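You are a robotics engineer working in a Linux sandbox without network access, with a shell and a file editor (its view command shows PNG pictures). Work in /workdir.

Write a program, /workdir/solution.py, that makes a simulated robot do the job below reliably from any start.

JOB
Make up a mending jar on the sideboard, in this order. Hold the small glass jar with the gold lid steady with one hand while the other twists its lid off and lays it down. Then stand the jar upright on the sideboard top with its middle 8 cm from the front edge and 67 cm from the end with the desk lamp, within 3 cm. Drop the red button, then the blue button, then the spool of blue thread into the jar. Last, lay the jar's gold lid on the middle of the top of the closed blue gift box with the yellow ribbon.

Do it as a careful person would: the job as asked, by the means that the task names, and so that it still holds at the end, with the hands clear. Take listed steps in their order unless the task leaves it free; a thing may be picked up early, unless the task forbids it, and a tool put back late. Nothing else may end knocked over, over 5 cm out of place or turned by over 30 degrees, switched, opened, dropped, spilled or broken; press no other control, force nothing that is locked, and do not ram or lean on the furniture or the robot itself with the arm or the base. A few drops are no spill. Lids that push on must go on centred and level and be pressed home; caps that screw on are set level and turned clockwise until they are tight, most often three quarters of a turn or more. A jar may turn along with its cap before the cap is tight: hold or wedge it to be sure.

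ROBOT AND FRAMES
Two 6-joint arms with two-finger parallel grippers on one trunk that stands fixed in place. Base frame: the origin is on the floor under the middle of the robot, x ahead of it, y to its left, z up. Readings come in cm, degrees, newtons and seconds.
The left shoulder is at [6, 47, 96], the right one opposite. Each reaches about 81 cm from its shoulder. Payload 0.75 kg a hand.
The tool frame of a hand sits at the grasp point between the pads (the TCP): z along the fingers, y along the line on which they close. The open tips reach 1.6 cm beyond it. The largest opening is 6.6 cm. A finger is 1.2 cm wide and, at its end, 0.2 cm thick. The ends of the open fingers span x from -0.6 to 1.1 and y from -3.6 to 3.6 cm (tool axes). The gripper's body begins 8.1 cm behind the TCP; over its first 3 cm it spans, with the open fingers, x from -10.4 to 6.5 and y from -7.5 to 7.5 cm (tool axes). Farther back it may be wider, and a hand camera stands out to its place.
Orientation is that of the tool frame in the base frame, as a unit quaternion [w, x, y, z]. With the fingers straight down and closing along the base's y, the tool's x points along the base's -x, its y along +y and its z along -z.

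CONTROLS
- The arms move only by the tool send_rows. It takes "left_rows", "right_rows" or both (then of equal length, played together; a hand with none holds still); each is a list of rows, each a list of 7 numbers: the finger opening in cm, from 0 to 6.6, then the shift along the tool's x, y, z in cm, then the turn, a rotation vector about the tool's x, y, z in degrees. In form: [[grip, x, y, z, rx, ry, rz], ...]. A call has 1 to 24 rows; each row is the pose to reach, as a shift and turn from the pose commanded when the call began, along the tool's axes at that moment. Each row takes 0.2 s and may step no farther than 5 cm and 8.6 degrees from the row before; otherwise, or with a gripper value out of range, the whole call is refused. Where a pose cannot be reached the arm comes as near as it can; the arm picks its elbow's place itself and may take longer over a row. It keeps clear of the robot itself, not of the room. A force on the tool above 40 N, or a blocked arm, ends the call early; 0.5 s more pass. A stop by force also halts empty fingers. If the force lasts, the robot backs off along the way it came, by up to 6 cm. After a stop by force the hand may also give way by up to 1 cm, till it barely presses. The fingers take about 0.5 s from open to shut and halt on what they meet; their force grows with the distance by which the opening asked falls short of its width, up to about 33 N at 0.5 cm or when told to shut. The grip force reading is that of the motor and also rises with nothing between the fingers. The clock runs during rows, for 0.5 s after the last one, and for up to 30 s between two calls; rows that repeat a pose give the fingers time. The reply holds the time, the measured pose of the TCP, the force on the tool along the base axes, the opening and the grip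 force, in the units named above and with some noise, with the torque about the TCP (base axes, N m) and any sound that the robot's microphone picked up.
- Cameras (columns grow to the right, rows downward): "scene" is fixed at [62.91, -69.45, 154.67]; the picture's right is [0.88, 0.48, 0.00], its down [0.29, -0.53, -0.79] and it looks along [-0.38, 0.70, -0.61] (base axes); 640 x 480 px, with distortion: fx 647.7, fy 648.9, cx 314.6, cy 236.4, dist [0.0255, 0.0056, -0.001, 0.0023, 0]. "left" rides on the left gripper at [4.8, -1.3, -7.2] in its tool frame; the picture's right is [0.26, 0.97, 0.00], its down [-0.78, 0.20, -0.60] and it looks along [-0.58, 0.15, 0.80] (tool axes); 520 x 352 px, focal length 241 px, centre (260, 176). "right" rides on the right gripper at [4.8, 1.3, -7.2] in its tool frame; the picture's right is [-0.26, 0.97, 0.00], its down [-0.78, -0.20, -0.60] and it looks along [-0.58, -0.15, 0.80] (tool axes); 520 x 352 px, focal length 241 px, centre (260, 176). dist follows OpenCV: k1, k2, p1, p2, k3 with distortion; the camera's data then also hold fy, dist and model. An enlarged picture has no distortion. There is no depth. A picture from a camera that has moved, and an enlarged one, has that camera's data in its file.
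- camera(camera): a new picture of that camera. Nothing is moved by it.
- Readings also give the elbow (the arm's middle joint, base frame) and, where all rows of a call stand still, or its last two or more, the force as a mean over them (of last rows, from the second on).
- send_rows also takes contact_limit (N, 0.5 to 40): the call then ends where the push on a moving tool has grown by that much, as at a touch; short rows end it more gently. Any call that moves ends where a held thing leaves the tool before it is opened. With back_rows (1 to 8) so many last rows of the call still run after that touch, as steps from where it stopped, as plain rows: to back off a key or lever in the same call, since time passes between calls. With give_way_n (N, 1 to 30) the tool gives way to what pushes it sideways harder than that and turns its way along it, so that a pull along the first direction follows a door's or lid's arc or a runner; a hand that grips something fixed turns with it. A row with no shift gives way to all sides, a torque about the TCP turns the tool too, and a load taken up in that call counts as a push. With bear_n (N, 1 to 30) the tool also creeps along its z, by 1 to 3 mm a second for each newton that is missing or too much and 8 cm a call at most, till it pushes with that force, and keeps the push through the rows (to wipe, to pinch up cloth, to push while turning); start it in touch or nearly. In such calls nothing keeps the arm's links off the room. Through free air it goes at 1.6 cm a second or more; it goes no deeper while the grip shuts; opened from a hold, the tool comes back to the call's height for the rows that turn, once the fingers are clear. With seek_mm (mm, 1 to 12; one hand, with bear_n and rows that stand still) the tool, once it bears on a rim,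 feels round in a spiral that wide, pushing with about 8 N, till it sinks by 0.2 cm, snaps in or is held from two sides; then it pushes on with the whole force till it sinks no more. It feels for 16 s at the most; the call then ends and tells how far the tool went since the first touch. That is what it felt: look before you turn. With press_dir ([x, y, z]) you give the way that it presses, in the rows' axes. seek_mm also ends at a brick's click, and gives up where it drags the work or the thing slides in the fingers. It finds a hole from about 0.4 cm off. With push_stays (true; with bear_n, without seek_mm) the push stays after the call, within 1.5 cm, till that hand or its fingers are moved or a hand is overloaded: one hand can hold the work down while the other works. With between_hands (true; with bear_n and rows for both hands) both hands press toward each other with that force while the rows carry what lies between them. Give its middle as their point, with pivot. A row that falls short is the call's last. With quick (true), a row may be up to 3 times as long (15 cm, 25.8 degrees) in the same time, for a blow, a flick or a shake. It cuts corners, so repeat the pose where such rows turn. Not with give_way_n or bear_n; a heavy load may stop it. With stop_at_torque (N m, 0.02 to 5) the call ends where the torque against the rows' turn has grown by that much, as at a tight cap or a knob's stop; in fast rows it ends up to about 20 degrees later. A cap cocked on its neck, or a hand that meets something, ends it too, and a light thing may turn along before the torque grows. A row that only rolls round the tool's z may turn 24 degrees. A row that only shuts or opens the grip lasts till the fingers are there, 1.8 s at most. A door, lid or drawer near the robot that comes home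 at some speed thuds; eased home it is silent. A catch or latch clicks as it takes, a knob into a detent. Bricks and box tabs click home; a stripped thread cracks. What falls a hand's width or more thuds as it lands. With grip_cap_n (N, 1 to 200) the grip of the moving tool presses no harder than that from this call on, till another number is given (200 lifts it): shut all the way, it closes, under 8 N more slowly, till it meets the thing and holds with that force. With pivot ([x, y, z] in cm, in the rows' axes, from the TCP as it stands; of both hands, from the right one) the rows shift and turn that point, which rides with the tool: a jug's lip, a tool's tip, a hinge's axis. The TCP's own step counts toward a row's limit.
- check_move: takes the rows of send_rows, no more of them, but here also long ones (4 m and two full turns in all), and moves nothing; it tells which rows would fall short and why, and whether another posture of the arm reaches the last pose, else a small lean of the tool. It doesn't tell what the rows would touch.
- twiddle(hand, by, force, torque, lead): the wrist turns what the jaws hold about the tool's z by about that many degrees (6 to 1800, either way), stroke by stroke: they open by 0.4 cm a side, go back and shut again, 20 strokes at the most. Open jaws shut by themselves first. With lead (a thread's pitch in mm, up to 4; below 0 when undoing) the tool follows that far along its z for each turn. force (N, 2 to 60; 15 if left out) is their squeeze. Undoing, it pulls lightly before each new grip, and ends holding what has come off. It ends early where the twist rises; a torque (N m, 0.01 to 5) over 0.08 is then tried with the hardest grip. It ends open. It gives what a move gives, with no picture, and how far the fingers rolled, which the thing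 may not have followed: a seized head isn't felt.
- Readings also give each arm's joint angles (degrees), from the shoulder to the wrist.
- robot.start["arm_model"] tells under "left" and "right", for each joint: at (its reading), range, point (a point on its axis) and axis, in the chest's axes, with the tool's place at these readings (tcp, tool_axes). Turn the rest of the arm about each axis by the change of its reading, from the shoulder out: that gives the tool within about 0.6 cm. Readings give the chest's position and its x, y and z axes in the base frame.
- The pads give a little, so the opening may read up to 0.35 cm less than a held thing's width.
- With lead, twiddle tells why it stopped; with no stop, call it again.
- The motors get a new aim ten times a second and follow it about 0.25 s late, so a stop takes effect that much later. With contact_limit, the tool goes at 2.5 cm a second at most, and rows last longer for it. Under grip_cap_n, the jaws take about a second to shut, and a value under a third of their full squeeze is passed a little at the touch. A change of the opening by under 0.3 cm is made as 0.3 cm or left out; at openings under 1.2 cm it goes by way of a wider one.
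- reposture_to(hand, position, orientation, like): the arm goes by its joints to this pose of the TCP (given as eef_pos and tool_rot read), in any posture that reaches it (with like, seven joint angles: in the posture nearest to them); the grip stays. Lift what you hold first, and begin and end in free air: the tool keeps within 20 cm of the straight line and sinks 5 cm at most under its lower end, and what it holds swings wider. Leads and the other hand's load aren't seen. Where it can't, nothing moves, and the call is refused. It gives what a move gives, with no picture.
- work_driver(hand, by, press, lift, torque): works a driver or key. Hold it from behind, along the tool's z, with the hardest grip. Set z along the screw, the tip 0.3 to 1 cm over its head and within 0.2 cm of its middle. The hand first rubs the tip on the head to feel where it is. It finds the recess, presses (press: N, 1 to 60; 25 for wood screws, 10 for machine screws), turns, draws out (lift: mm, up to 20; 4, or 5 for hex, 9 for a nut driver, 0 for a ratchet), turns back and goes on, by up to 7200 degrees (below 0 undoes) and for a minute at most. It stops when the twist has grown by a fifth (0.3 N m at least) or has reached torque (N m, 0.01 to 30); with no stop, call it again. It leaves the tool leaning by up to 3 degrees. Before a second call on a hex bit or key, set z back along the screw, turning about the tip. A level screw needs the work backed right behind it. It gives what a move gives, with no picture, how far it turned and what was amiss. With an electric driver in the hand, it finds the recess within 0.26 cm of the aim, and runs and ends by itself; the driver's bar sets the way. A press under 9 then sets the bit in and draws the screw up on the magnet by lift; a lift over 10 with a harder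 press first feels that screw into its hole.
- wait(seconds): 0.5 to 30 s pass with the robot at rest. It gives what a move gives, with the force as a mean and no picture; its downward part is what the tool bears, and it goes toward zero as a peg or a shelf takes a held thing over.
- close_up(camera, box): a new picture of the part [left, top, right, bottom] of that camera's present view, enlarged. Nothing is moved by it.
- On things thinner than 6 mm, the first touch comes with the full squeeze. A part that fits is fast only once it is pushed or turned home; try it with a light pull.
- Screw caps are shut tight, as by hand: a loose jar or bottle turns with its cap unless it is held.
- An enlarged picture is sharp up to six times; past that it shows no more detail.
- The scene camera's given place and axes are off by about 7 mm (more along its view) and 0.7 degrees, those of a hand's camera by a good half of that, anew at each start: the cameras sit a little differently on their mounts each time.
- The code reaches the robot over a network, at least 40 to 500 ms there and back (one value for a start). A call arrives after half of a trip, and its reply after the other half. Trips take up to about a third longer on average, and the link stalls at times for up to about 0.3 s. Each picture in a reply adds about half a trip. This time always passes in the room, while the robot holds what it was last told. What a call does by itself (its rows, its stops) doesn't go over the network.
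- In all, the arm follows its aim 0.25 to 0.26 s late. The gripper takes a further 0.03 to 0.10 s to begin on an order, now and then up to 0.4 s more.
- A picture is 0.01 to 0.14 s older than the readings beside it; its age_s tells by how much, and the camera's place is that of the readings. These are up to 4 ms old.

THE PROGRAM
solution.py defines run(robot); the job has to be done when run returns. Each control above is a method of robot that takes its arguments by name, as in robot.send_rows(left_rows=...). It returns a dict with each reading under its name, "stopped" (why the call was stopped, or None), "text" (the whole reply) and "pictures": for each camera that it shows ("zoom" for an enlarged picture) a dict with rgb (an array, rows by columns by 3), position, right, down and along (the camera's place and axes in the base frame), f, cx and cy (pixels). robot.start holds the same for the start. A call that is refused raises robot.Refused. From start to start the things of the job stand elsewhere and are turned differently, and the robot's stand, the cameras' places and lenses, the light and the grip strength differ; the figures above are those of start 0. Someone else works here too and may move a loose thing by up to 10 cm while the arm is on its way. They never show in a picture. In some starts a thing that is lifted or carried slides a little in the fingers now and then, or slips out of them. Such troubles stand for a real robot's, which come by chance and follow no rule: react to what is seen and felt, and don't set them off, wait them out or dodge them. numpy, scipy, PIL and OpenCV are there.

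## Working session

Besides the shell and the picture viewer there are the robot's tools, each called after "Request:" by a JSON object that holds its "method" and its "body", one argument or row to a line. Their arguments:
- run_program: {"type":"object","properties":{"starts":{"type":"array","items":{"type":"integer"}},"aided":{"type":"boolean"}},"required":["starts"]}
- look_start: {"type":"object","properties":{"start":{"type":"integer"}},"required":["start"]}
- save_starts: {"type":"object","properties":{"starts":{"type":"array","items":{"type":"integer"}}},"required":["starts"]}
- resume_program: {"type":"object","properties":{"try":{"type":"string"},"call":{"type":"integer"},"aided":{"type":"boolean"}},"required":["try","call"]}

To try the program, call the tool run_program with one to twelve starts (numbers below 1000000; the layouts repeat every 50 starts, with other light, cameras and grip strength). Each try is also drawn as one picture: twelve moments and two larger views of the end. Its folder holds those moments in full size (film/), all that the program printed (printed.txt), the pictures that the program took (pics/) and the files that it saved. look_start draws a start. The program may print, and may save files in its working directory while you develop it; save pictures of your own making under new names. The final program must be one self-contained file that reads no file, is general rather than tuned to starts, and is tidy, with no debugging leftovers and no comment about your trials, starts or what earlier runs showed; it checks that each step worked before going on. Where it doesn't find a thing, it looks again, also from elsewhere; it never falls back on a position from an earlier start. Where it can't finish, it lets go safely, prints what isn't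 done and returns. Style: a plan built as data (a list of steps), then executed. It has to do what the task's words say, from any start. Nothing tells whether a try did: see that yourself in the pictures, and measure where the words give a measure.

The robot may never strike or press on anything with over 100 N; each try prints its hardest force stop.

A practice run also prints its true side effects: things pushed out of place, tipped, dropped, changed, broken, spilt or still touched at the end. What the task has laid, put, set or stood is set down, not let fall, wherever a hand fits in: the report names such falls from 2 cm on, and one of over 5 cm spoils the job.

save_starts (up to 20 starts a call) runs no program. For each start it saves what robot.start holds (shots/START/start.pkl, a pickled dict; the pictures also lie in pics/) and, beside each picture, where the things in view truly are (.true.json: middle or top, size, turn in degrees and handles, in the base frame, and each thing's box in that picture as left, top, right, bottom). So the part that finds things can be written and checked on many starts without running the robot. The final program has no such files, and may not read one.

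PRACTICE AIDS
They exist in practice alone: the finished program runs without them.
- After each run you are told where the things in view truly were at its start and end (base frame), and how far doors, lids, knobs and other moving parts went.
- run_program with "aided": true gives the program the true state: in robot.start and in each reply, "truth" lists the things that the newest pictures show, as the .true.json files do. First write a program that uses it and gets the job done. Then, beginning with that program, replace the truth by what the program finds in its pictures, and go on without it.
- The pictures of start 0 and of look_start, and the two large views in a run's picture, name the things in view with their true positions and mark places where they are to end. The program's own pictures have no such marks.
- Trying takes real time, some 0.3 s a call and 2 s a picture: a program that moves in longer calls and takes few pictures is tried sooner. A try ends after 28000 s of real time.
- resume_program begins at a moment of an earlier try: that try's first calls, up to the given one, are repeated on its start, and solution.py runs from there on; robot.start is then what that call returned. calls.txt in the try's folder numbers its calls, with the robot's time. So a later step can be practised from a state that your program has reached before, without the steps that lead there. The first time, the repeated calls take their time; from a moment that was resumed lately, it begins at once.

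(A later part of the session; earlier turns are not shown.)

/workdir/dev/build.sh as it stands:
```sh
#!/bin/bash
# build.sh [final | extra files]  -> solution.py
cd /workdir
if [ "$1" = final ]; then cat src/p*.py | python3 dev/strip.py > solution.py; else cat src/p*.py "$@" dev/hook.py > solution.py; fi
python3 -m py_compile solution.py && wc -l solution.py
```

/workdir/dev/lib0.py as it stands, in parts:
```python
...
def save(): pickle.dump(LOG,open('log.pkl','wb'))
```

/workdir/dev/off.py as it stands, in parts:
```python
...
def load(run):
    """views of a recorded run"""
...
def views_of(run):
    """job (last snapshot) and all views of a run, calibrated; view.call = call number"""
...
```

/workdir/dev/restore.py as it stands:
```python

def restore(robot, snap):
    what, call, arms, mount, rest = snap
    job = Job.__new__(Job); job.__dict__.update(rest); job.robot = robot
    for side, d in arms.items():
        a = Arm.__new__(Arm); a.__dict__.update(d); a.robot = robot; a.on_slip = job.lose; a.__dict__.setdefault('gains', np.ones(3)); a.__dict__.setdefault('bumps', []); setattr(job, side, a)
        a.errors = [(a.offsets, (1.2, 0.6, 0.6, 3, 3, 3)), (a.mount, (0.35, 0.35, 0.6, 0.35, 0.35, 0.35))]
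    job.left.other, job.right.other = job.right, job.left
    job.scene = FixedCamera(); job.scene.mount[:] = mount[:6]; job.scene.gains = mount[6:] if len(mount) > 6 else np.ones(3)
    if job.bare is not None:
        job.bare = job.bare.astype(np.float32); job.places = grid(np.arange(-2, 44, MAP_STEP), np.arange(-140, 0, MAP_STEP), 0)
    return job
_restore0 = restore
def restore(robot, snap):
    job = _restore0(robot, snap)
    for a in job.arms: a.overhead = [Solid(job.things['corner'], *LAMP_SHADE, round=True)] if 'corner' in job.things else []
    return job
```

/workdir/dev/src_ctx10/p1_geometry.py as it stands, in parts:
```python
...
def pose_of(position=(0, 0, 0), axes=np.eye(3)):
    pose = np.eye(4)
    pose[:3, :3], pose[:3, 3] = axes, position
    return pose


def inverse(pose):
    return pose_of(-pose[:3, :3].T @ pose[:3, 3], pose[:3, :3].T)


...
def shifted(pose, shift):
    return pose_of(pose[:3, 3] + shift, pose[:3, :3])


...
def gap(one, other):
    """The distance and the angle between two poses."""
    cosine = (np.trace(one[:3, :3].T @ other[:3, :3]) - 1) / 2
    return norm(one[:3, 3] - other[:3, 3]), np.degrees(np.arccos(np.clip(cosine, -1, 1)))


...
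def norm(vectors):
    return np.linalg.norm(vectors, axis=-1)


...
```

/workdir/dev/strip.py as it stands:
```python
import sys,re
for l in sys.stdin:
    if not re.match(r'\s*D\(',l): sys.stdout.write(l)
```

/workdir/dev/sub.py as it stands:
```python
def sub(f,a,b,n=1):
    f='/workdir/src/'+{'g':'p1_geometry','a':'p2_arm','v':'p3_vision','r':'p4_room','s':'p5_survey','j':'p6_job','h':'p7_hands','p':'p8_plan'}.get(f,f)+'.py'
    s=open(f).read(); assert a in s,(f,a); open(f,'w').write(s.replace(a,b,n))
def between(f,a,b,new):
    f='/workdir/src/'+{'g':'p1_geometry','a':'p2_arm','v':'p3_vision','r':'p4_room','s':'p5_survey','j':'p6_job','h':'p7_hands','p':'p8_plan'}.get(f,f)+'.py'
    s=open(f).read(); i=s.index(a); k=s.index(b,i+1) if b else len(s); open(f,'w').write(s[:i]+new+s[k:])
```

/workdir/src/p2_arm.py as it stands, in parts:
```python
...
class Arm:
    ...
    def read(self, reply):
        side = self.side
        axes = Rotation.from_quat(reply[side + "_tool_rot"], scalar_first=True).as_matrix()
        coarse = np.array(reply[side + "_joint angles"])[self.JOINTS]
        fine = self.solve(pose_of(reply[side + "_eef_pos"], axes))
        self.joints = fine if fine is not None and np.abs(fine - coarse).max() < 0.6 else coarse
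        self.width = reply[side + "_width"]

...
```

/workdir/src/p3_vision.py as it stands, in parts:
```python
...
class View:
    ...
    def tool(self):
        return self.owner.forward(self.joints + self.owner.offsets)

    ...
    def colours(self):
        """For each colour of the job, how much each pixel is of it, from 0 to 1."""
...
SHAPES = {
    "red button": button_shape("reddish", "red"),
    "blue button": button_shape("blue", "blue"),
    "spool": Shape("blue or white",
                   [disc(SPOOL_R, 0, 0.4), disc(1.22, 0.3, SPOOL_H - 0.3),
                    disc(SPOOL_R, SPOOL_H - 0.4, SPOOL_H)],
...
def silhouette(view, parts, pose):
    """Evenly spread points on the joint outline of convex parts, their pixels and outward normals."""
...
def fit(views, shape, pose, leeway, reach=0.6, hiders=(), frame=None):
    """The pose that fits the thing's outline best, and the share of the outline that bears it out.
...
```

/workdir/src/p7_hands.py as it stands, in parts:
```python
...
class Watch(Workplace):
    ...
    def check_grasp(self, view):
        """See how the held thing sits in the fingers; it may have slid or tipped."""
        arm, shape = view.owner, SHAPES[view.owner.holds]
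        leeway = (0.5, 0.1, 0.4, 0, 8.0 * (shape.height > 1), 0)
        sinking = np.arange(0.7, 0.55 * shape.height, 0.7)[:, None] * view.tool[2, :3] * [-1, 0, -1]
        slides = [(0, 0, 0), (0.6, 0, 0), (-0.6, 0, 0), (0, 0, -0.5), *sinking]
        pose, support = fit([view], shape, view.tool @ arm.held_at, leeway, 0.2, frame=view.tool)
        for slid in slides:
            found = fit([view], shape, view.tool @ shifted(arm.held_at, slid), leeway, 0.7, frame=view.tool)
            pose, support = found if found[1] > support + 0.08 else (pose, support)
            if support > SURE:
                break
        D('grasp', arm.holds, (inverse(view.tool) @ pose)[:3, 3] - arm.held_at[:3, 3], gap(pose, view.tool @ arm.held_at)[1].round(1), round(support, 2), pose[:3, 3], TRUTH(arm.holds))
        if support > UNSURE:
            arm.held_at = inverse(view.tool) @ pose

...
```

View /workdir/runs/052_start114/film.png

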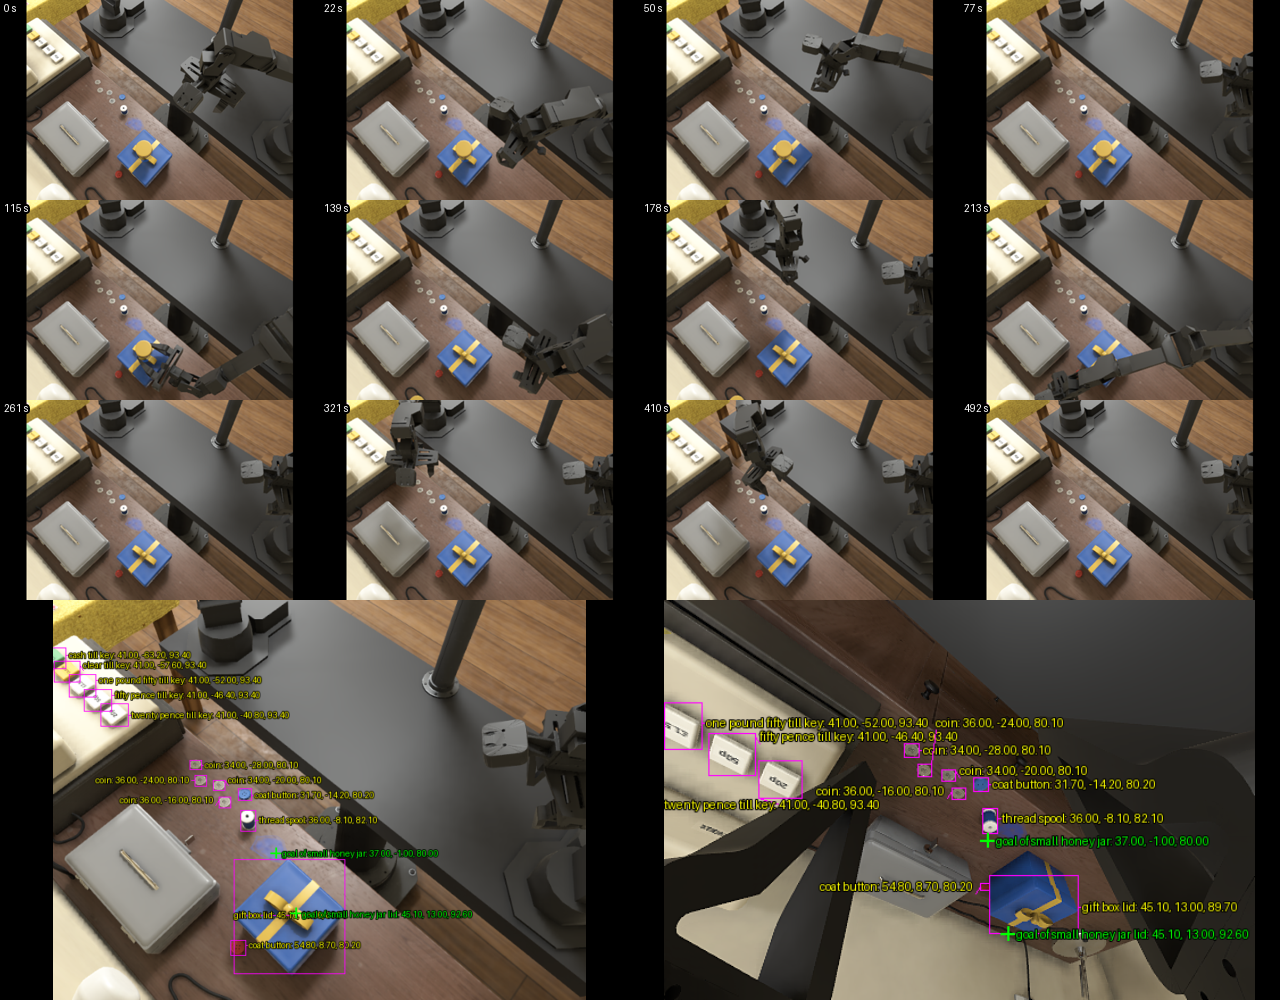

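```bash
cd /workdir; cat > dev/u22.py <<'EOF'
exec(open('/workdir/dev/off.py').read())
from PIL import Image
job,views=views_of('052_start114')
vs=[v for v in views if v.on_hand and 85<v.call<134 and v.owner.side=='left']
tiles=[]
for v in vs:
    t=[t for t in v.truth if t['name']=='small honey jar']
    print(v.call,v.width,[(x['centre'],x['foot_top_z'],x['tilt']) for x in t])
    if not t: continue
    p=pose_of(np.r_[np.array(t[0]['centre'][:2])+[0.4,0],t[0]['foot_top_z'][0]])
    im=v.rgb.copy()
    for u in silhouette(v,SHAPES['closed jar'].parts,p)[1]: cv2.circle(im,tuple(u.astype(int)),1,(0,255,0),-1)
    tiles.append(np.r_[im,np.dstack([(v.colours['goldish']*255).astype(np.uint8)]*3)])
Image.fromarray(np.concatenate(tiles[1:5] if len(tiles)<6 else [tiles[k] for k in (1,3,4,5)],1)).save('/workdir/pics/m1.png')
EOF
python3 dev/u22.py
```

```text
90 6.61 [([66.6, 11.9, 83.7], [80.4, 86.9], 1)]
98 6.61 [([66.6, 11.9, 83.7], [80.4, 86.9], 1)]
109 6.61 [([66.4, 12.1, 83.6], [80.1, 87.1], 6)]
114 6.61 [([66.4, 12.1, 83.6], [80.1, 87.1], 6)]
120 5.44 [([66.0, 12.9, 85.6], [82.1, 89.2], 6)]
124 5.44 [([43.2, 13.4, 97.2], [93.6, 100.7], 6)]
133 6.61 [([19.0, 24.2, 2.8], [-0.8, 6.4], 90)]
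```

View /workdir/pics/m1.png

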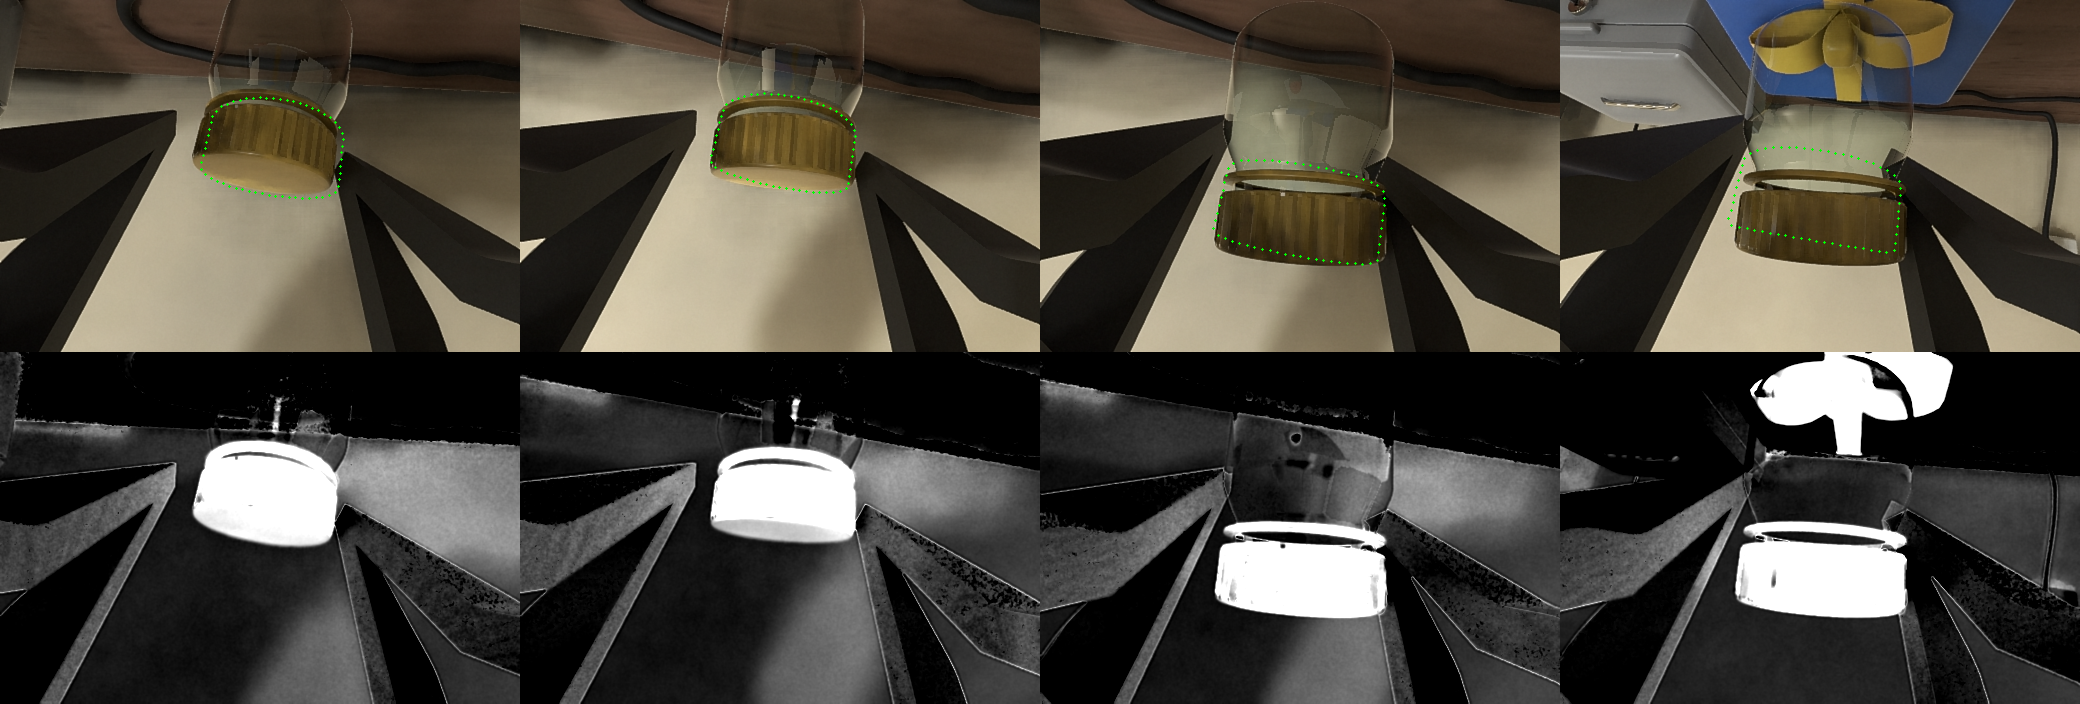

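```bash
cd /workdir; python3 - <<'EOF'
import glob,re,numpy as np
for nm in ['red button','blue button','spool','lid','jar','closed jar']:
    v=[]
    for f in glob.glob('runs/0[45]*/dbg.txt'):
        for l in open(f):
            m=re.match(r'grasp '+nm+r' \[(.*?)\] ([\d.]+) ([\d.]+)',l)
            if m: v.append((float(m.group(3)),np.linalg.norm(np.array(m.group(1).split(),float)).round(2),float(m.group(2)),f[5:-8]))
    v.sort()
    print(nm,len(v),'sup',np.percentile([x[0] for x in v],[0,3,10,25,50]).round(2),'shift',np.percentile([x[1] for x in v],[50,90,97]).round(2),[(x[0],float(x[1]),x[2],x[3]) for x in v if x[1]>0.7][:8])
EOF
cat > dev/u23.py <<'EOF'
exec(open('/workdir/dev/off.py').read())
job,views=views_of('052_start114')
v=[v for v in views if v.call==120][0];shape=SHAPES['closed jar']
vs=[v for v in views if v.call==114][0]
st,log=pickle.load(open('/workdir/runs/052_start114/rec.pkl','rb'))
job.left.read(log[115][2]);print(log[115][0],log[116][0],job.left.width)
held=inverse(job.left.pose)@pose_of([67.06,11.96,80]);held[1,3]=0
print('prior',(v.tool@held)[:3,3],'truth (66.4 12.9 82.1)')
for ask in (0,2,4,8):
  for slid,reach in [((0,0,0),0.2),((0,0,0),0.7),((0.6,0,0),0.7),((-0.6,0,0),0.7),((0,0,-0.5),0.7),((-1,0,1),.7)]:
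    p,s=fit([v],shape,v.tool@shifted(held,slid),(0.5,0.1+0.03*ask,0.4,ask,8,ask),reach,frame=v.tool)
    print(ask,slid,reach,p[:3,3],p[:3,2],round(s,2))
EOF
python3 dev/u23.py
```

```text
red button 126 sup [0.53 0.58 0.62 0.64 0.68] shift [0.1  0.32 0.5 ] []
blue button 122 sup [0.35 0.42 0.47 0.57 0.64] shift [0.11 0.24 0.4 ] []
spool 114 sup [0.44 0.46 0.48 0.55 0.6 ] shift [0.06 0.2  0.3 ] []
lid 327 sup [0.42 0.47 0.52 0.63 0.72] shift [0.07 0.21 0.3 ] []
jar 148 sup [0.4  0.49 0.53 0.6  0.67] shift [0.12 0.32 0.46] [(0.48, 0.75, 3.1, '044_start213'), (0.55, 0.75, 2.7, '042_start173'), (0.63, 0.71, 1.9, '045_start221')]
closed jar 134 sup [0.37 0.43 0.47 0.53 0.62] shift [0.07 0.2  0.46] [(0.48, 1.81, 3.9, '052_start114'), (0.67, 3.15, 2.3, '052_start513'), (0.72, 1.63, 0.5, '052_start513'), (0.72, 1.67, 0.1, '046_start207')]
send_rows send_rows 5.44
prior [66.62 12.62 82.04] truth (66.4 12.9 82.1)
0 (0, 0, 0) 0.2 [67.6  12.63 82.64] [-0.17  0.03  0.99] 0.23
0 (0, 0, 0) 0.7 [66.96 12.79 82.62] [-0.13  0.03  0.99] 0.4
0 (0.6, 0, 0) 0.7 [65.38 12.99 81.76] [ 0.21 -0.03  0.98] 0.17
0 (-0.6, 0, 0) 0.7 [68.29 12.32 82.72] [-0.06  0.02  1.  ] 0.48
0 (0, 0, -0.5) 0.7 [68.24 12.34 82.7 ] [-0.05  0.01  1.  ] 0.48
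0 (-1, 0, 1) 0.7 [68.81 12.21 82.27] [-0.12  0.03  0.99] 0.27
2 (0, 0, 0) 0.2 [66.22 12.37 82.25] [0.02 0.1  1.  ] 0.67
2 (0, 0, 0) 0.7 [66.23 12.37 82.25] [0.01 0.1  1.  ] 0.7
2 (0.6, 0, 0) 0.7 [64.98 12.77 81.9 ] [0.21 0.03 0.98] 0.33
2 (-0.6, 0, 0) 0.7 [67.73 12.11 82.53] [0.02 0.06 1.  ] 0.6
2 (0, 0, -0.5) 0.7 [67.58 12.1  82.48] [0.04 0.06 1.  ] 0.62
2 (-1, 0, 1) 0.7 [67.52 11.95 82.15] [-0.02  0.11  0.99] 0.4
4 (0, 0, 0) 0.2 [66.18 12.33 82.23] [0.02 0.1  0.99] 0.63
4 (0, 0, 0) 0.7 [66.21 12.36 82.24] [0.02 0.1  0.99] 0.7
4 (0.6, 0, 0) 0.7 [65.85 12.49 81.91] [0.14 0.05 0.99] 0.18
4 (-0.6, 0, 0) 0.7 [67.9  12.13 82.58] [0.   0.06 1.  ] 0.62
4 (0, 0, -0.5) 0.7 [67.4  12.06 82.43] [0.07 0.07 0.99] 0.63
4 (-1, 0, 1) 0.7 [67.36 11.88 82.16] [-0.01  0.12  0.99] 0.42
8 (0, 0, 0) 0.2 [66.2  12.35 82.24] [0.02 0.1  0.99] 0.7
8 (0, 0, 0) 0.7 [66.21 12.35 82.24] [0.02 0.1  0.99] 0.7
8 (0.6, 0, 0) 0.7 [65.68 12.46 82.08] [0.1  0.08 0.99] 0.38
8 (-0.6, 0, 0) 0.7 [67.88 12.13 82.57] [0.   0.06 1.  ] 0.63
8 (0, 0, -0.5) 0.7 [66.27 12.31 82.25] [0.03 0.1  0.99] 0.47
8 (-1, 0, 1) 0.7 [67.38 11.86 82.15] [-0.01  0.13  0.99] 0.4
```

```bash
cd /workdir; cat > dev/u24.py <<'EOF'
exec(open('/workdir/dev/off.py').read())
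rows={}
rng=np.random.default_rng(0)
for run in sorted(os.path.basename(d) for d in glob.glob('/workdir/runs/0[45]*_start*')):
    if int(run[:3])<44 or not os.path.exists(f'/workdir/runs/{run}/snaps.pkl'): continue
    snaps=pickle.load(open(f'/workdir/runs/{run}/snaps.pkl','rb'))
    if snaps[0][1]!=0: continue
    job,views=views_of(run)
    for what,side,key in (('twist its lid off','left','small honey jar'),('lay the lid down','right','small honey jar lid')):
        s=[s for s in snaps if s[0]==what]
        if not s or not s[0][2][side]['holds']: continue
        s=s[0];name=s[2][side]['holds'];held=s[2][side]['held_at']
        v=[v for v in views if v.on_hand and v.owner.side==side and v.call<=s[1]][-1]
        t=[t for t in v.truth if t['name']==key]
        if not t: continue
        g=v.tool@shifted(held,rng.normal(size=3)*[0.1,0,0.1]);row=[t[0]['tilt']]
        base=v.tool@held
        for ask in (0,1,2):
            p,su=fit([v],SHAPES[name],g,(0.5,0.1,0.4,ask,8,ask),0.2,frame=v.tool)
            row+=[su,gap(p,base)[0],np.degrees(np.arccos(min(p[2,2],1))),abs(np.degrees(np.arccos(min(p[2,2],1)))-t[0]['tilt'])]
        rows.setdefault(name,[]).append(row)
for name,R in rows.items():
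    R=np.array(R);print(name,len(R),'true tilt',np.percentile(R[:,0],[50,90,100]))
    for k,ask in enumerate((0,1,2)):
        print(' ask',ask,'sup',np.percentile(R[:,1+4*k],[0,10,50]),'shift',np.percentile(R[:,2+4*k],[50,90,100]),'tilt err',np.percentile(R[:,4+4*k],[50,90,100]))
EOF
python3 dev/u24.py
```

```text
closed jar 52 true tilt [1. 1. 6.]
 ask 0 sup [0.37 0.45 0.54] shift [0.   0.04 0.07] tilt err [0.38 0.66 2.53]
 ask 1 sup [0.18 0.45 0.54] shift [0.04 0.07 0.35] tilt err [0.39 0.76 3.27]
 ask 2 sup [0.18 0.45 0.55] shift [0.04 0.08 0.16] tilt err [0.37 0.74 2.26]
lid 52 true tilt [1. 2. 6.]
 ask 0 sup [0.47 0.58 0.65] shift [0.   0.01 0.02] tilt err [0.51 1.22 2.4 ]
 ask 1 sup [0.48 0.57 0.65] shift [0.01 0.01 0.02] tilt err [0.43 1.06 2.2 ]
 ask 2 sup [0.5  0.57 0.65] shift [0.01 0.03 0.05] tilt err [0.39 1.18 2.24]
```

```bash
cd /workdir; python3 - <<'EOF'
exec(open('dev/sub.py').read())
sub('h','''        leeway = (0.5, 0.1, 0.4, 0, 8.0 * (shape.height > 1), 0)
''','''        leeway = (0.5, 0.1, 0.4, 2, 8, 2) if shape.height > 1 else (0.5, 0.1, 0.4, 0, 0, 0)
''')
EOF
dev/build.sh
```

```text
2093 solution.py
```

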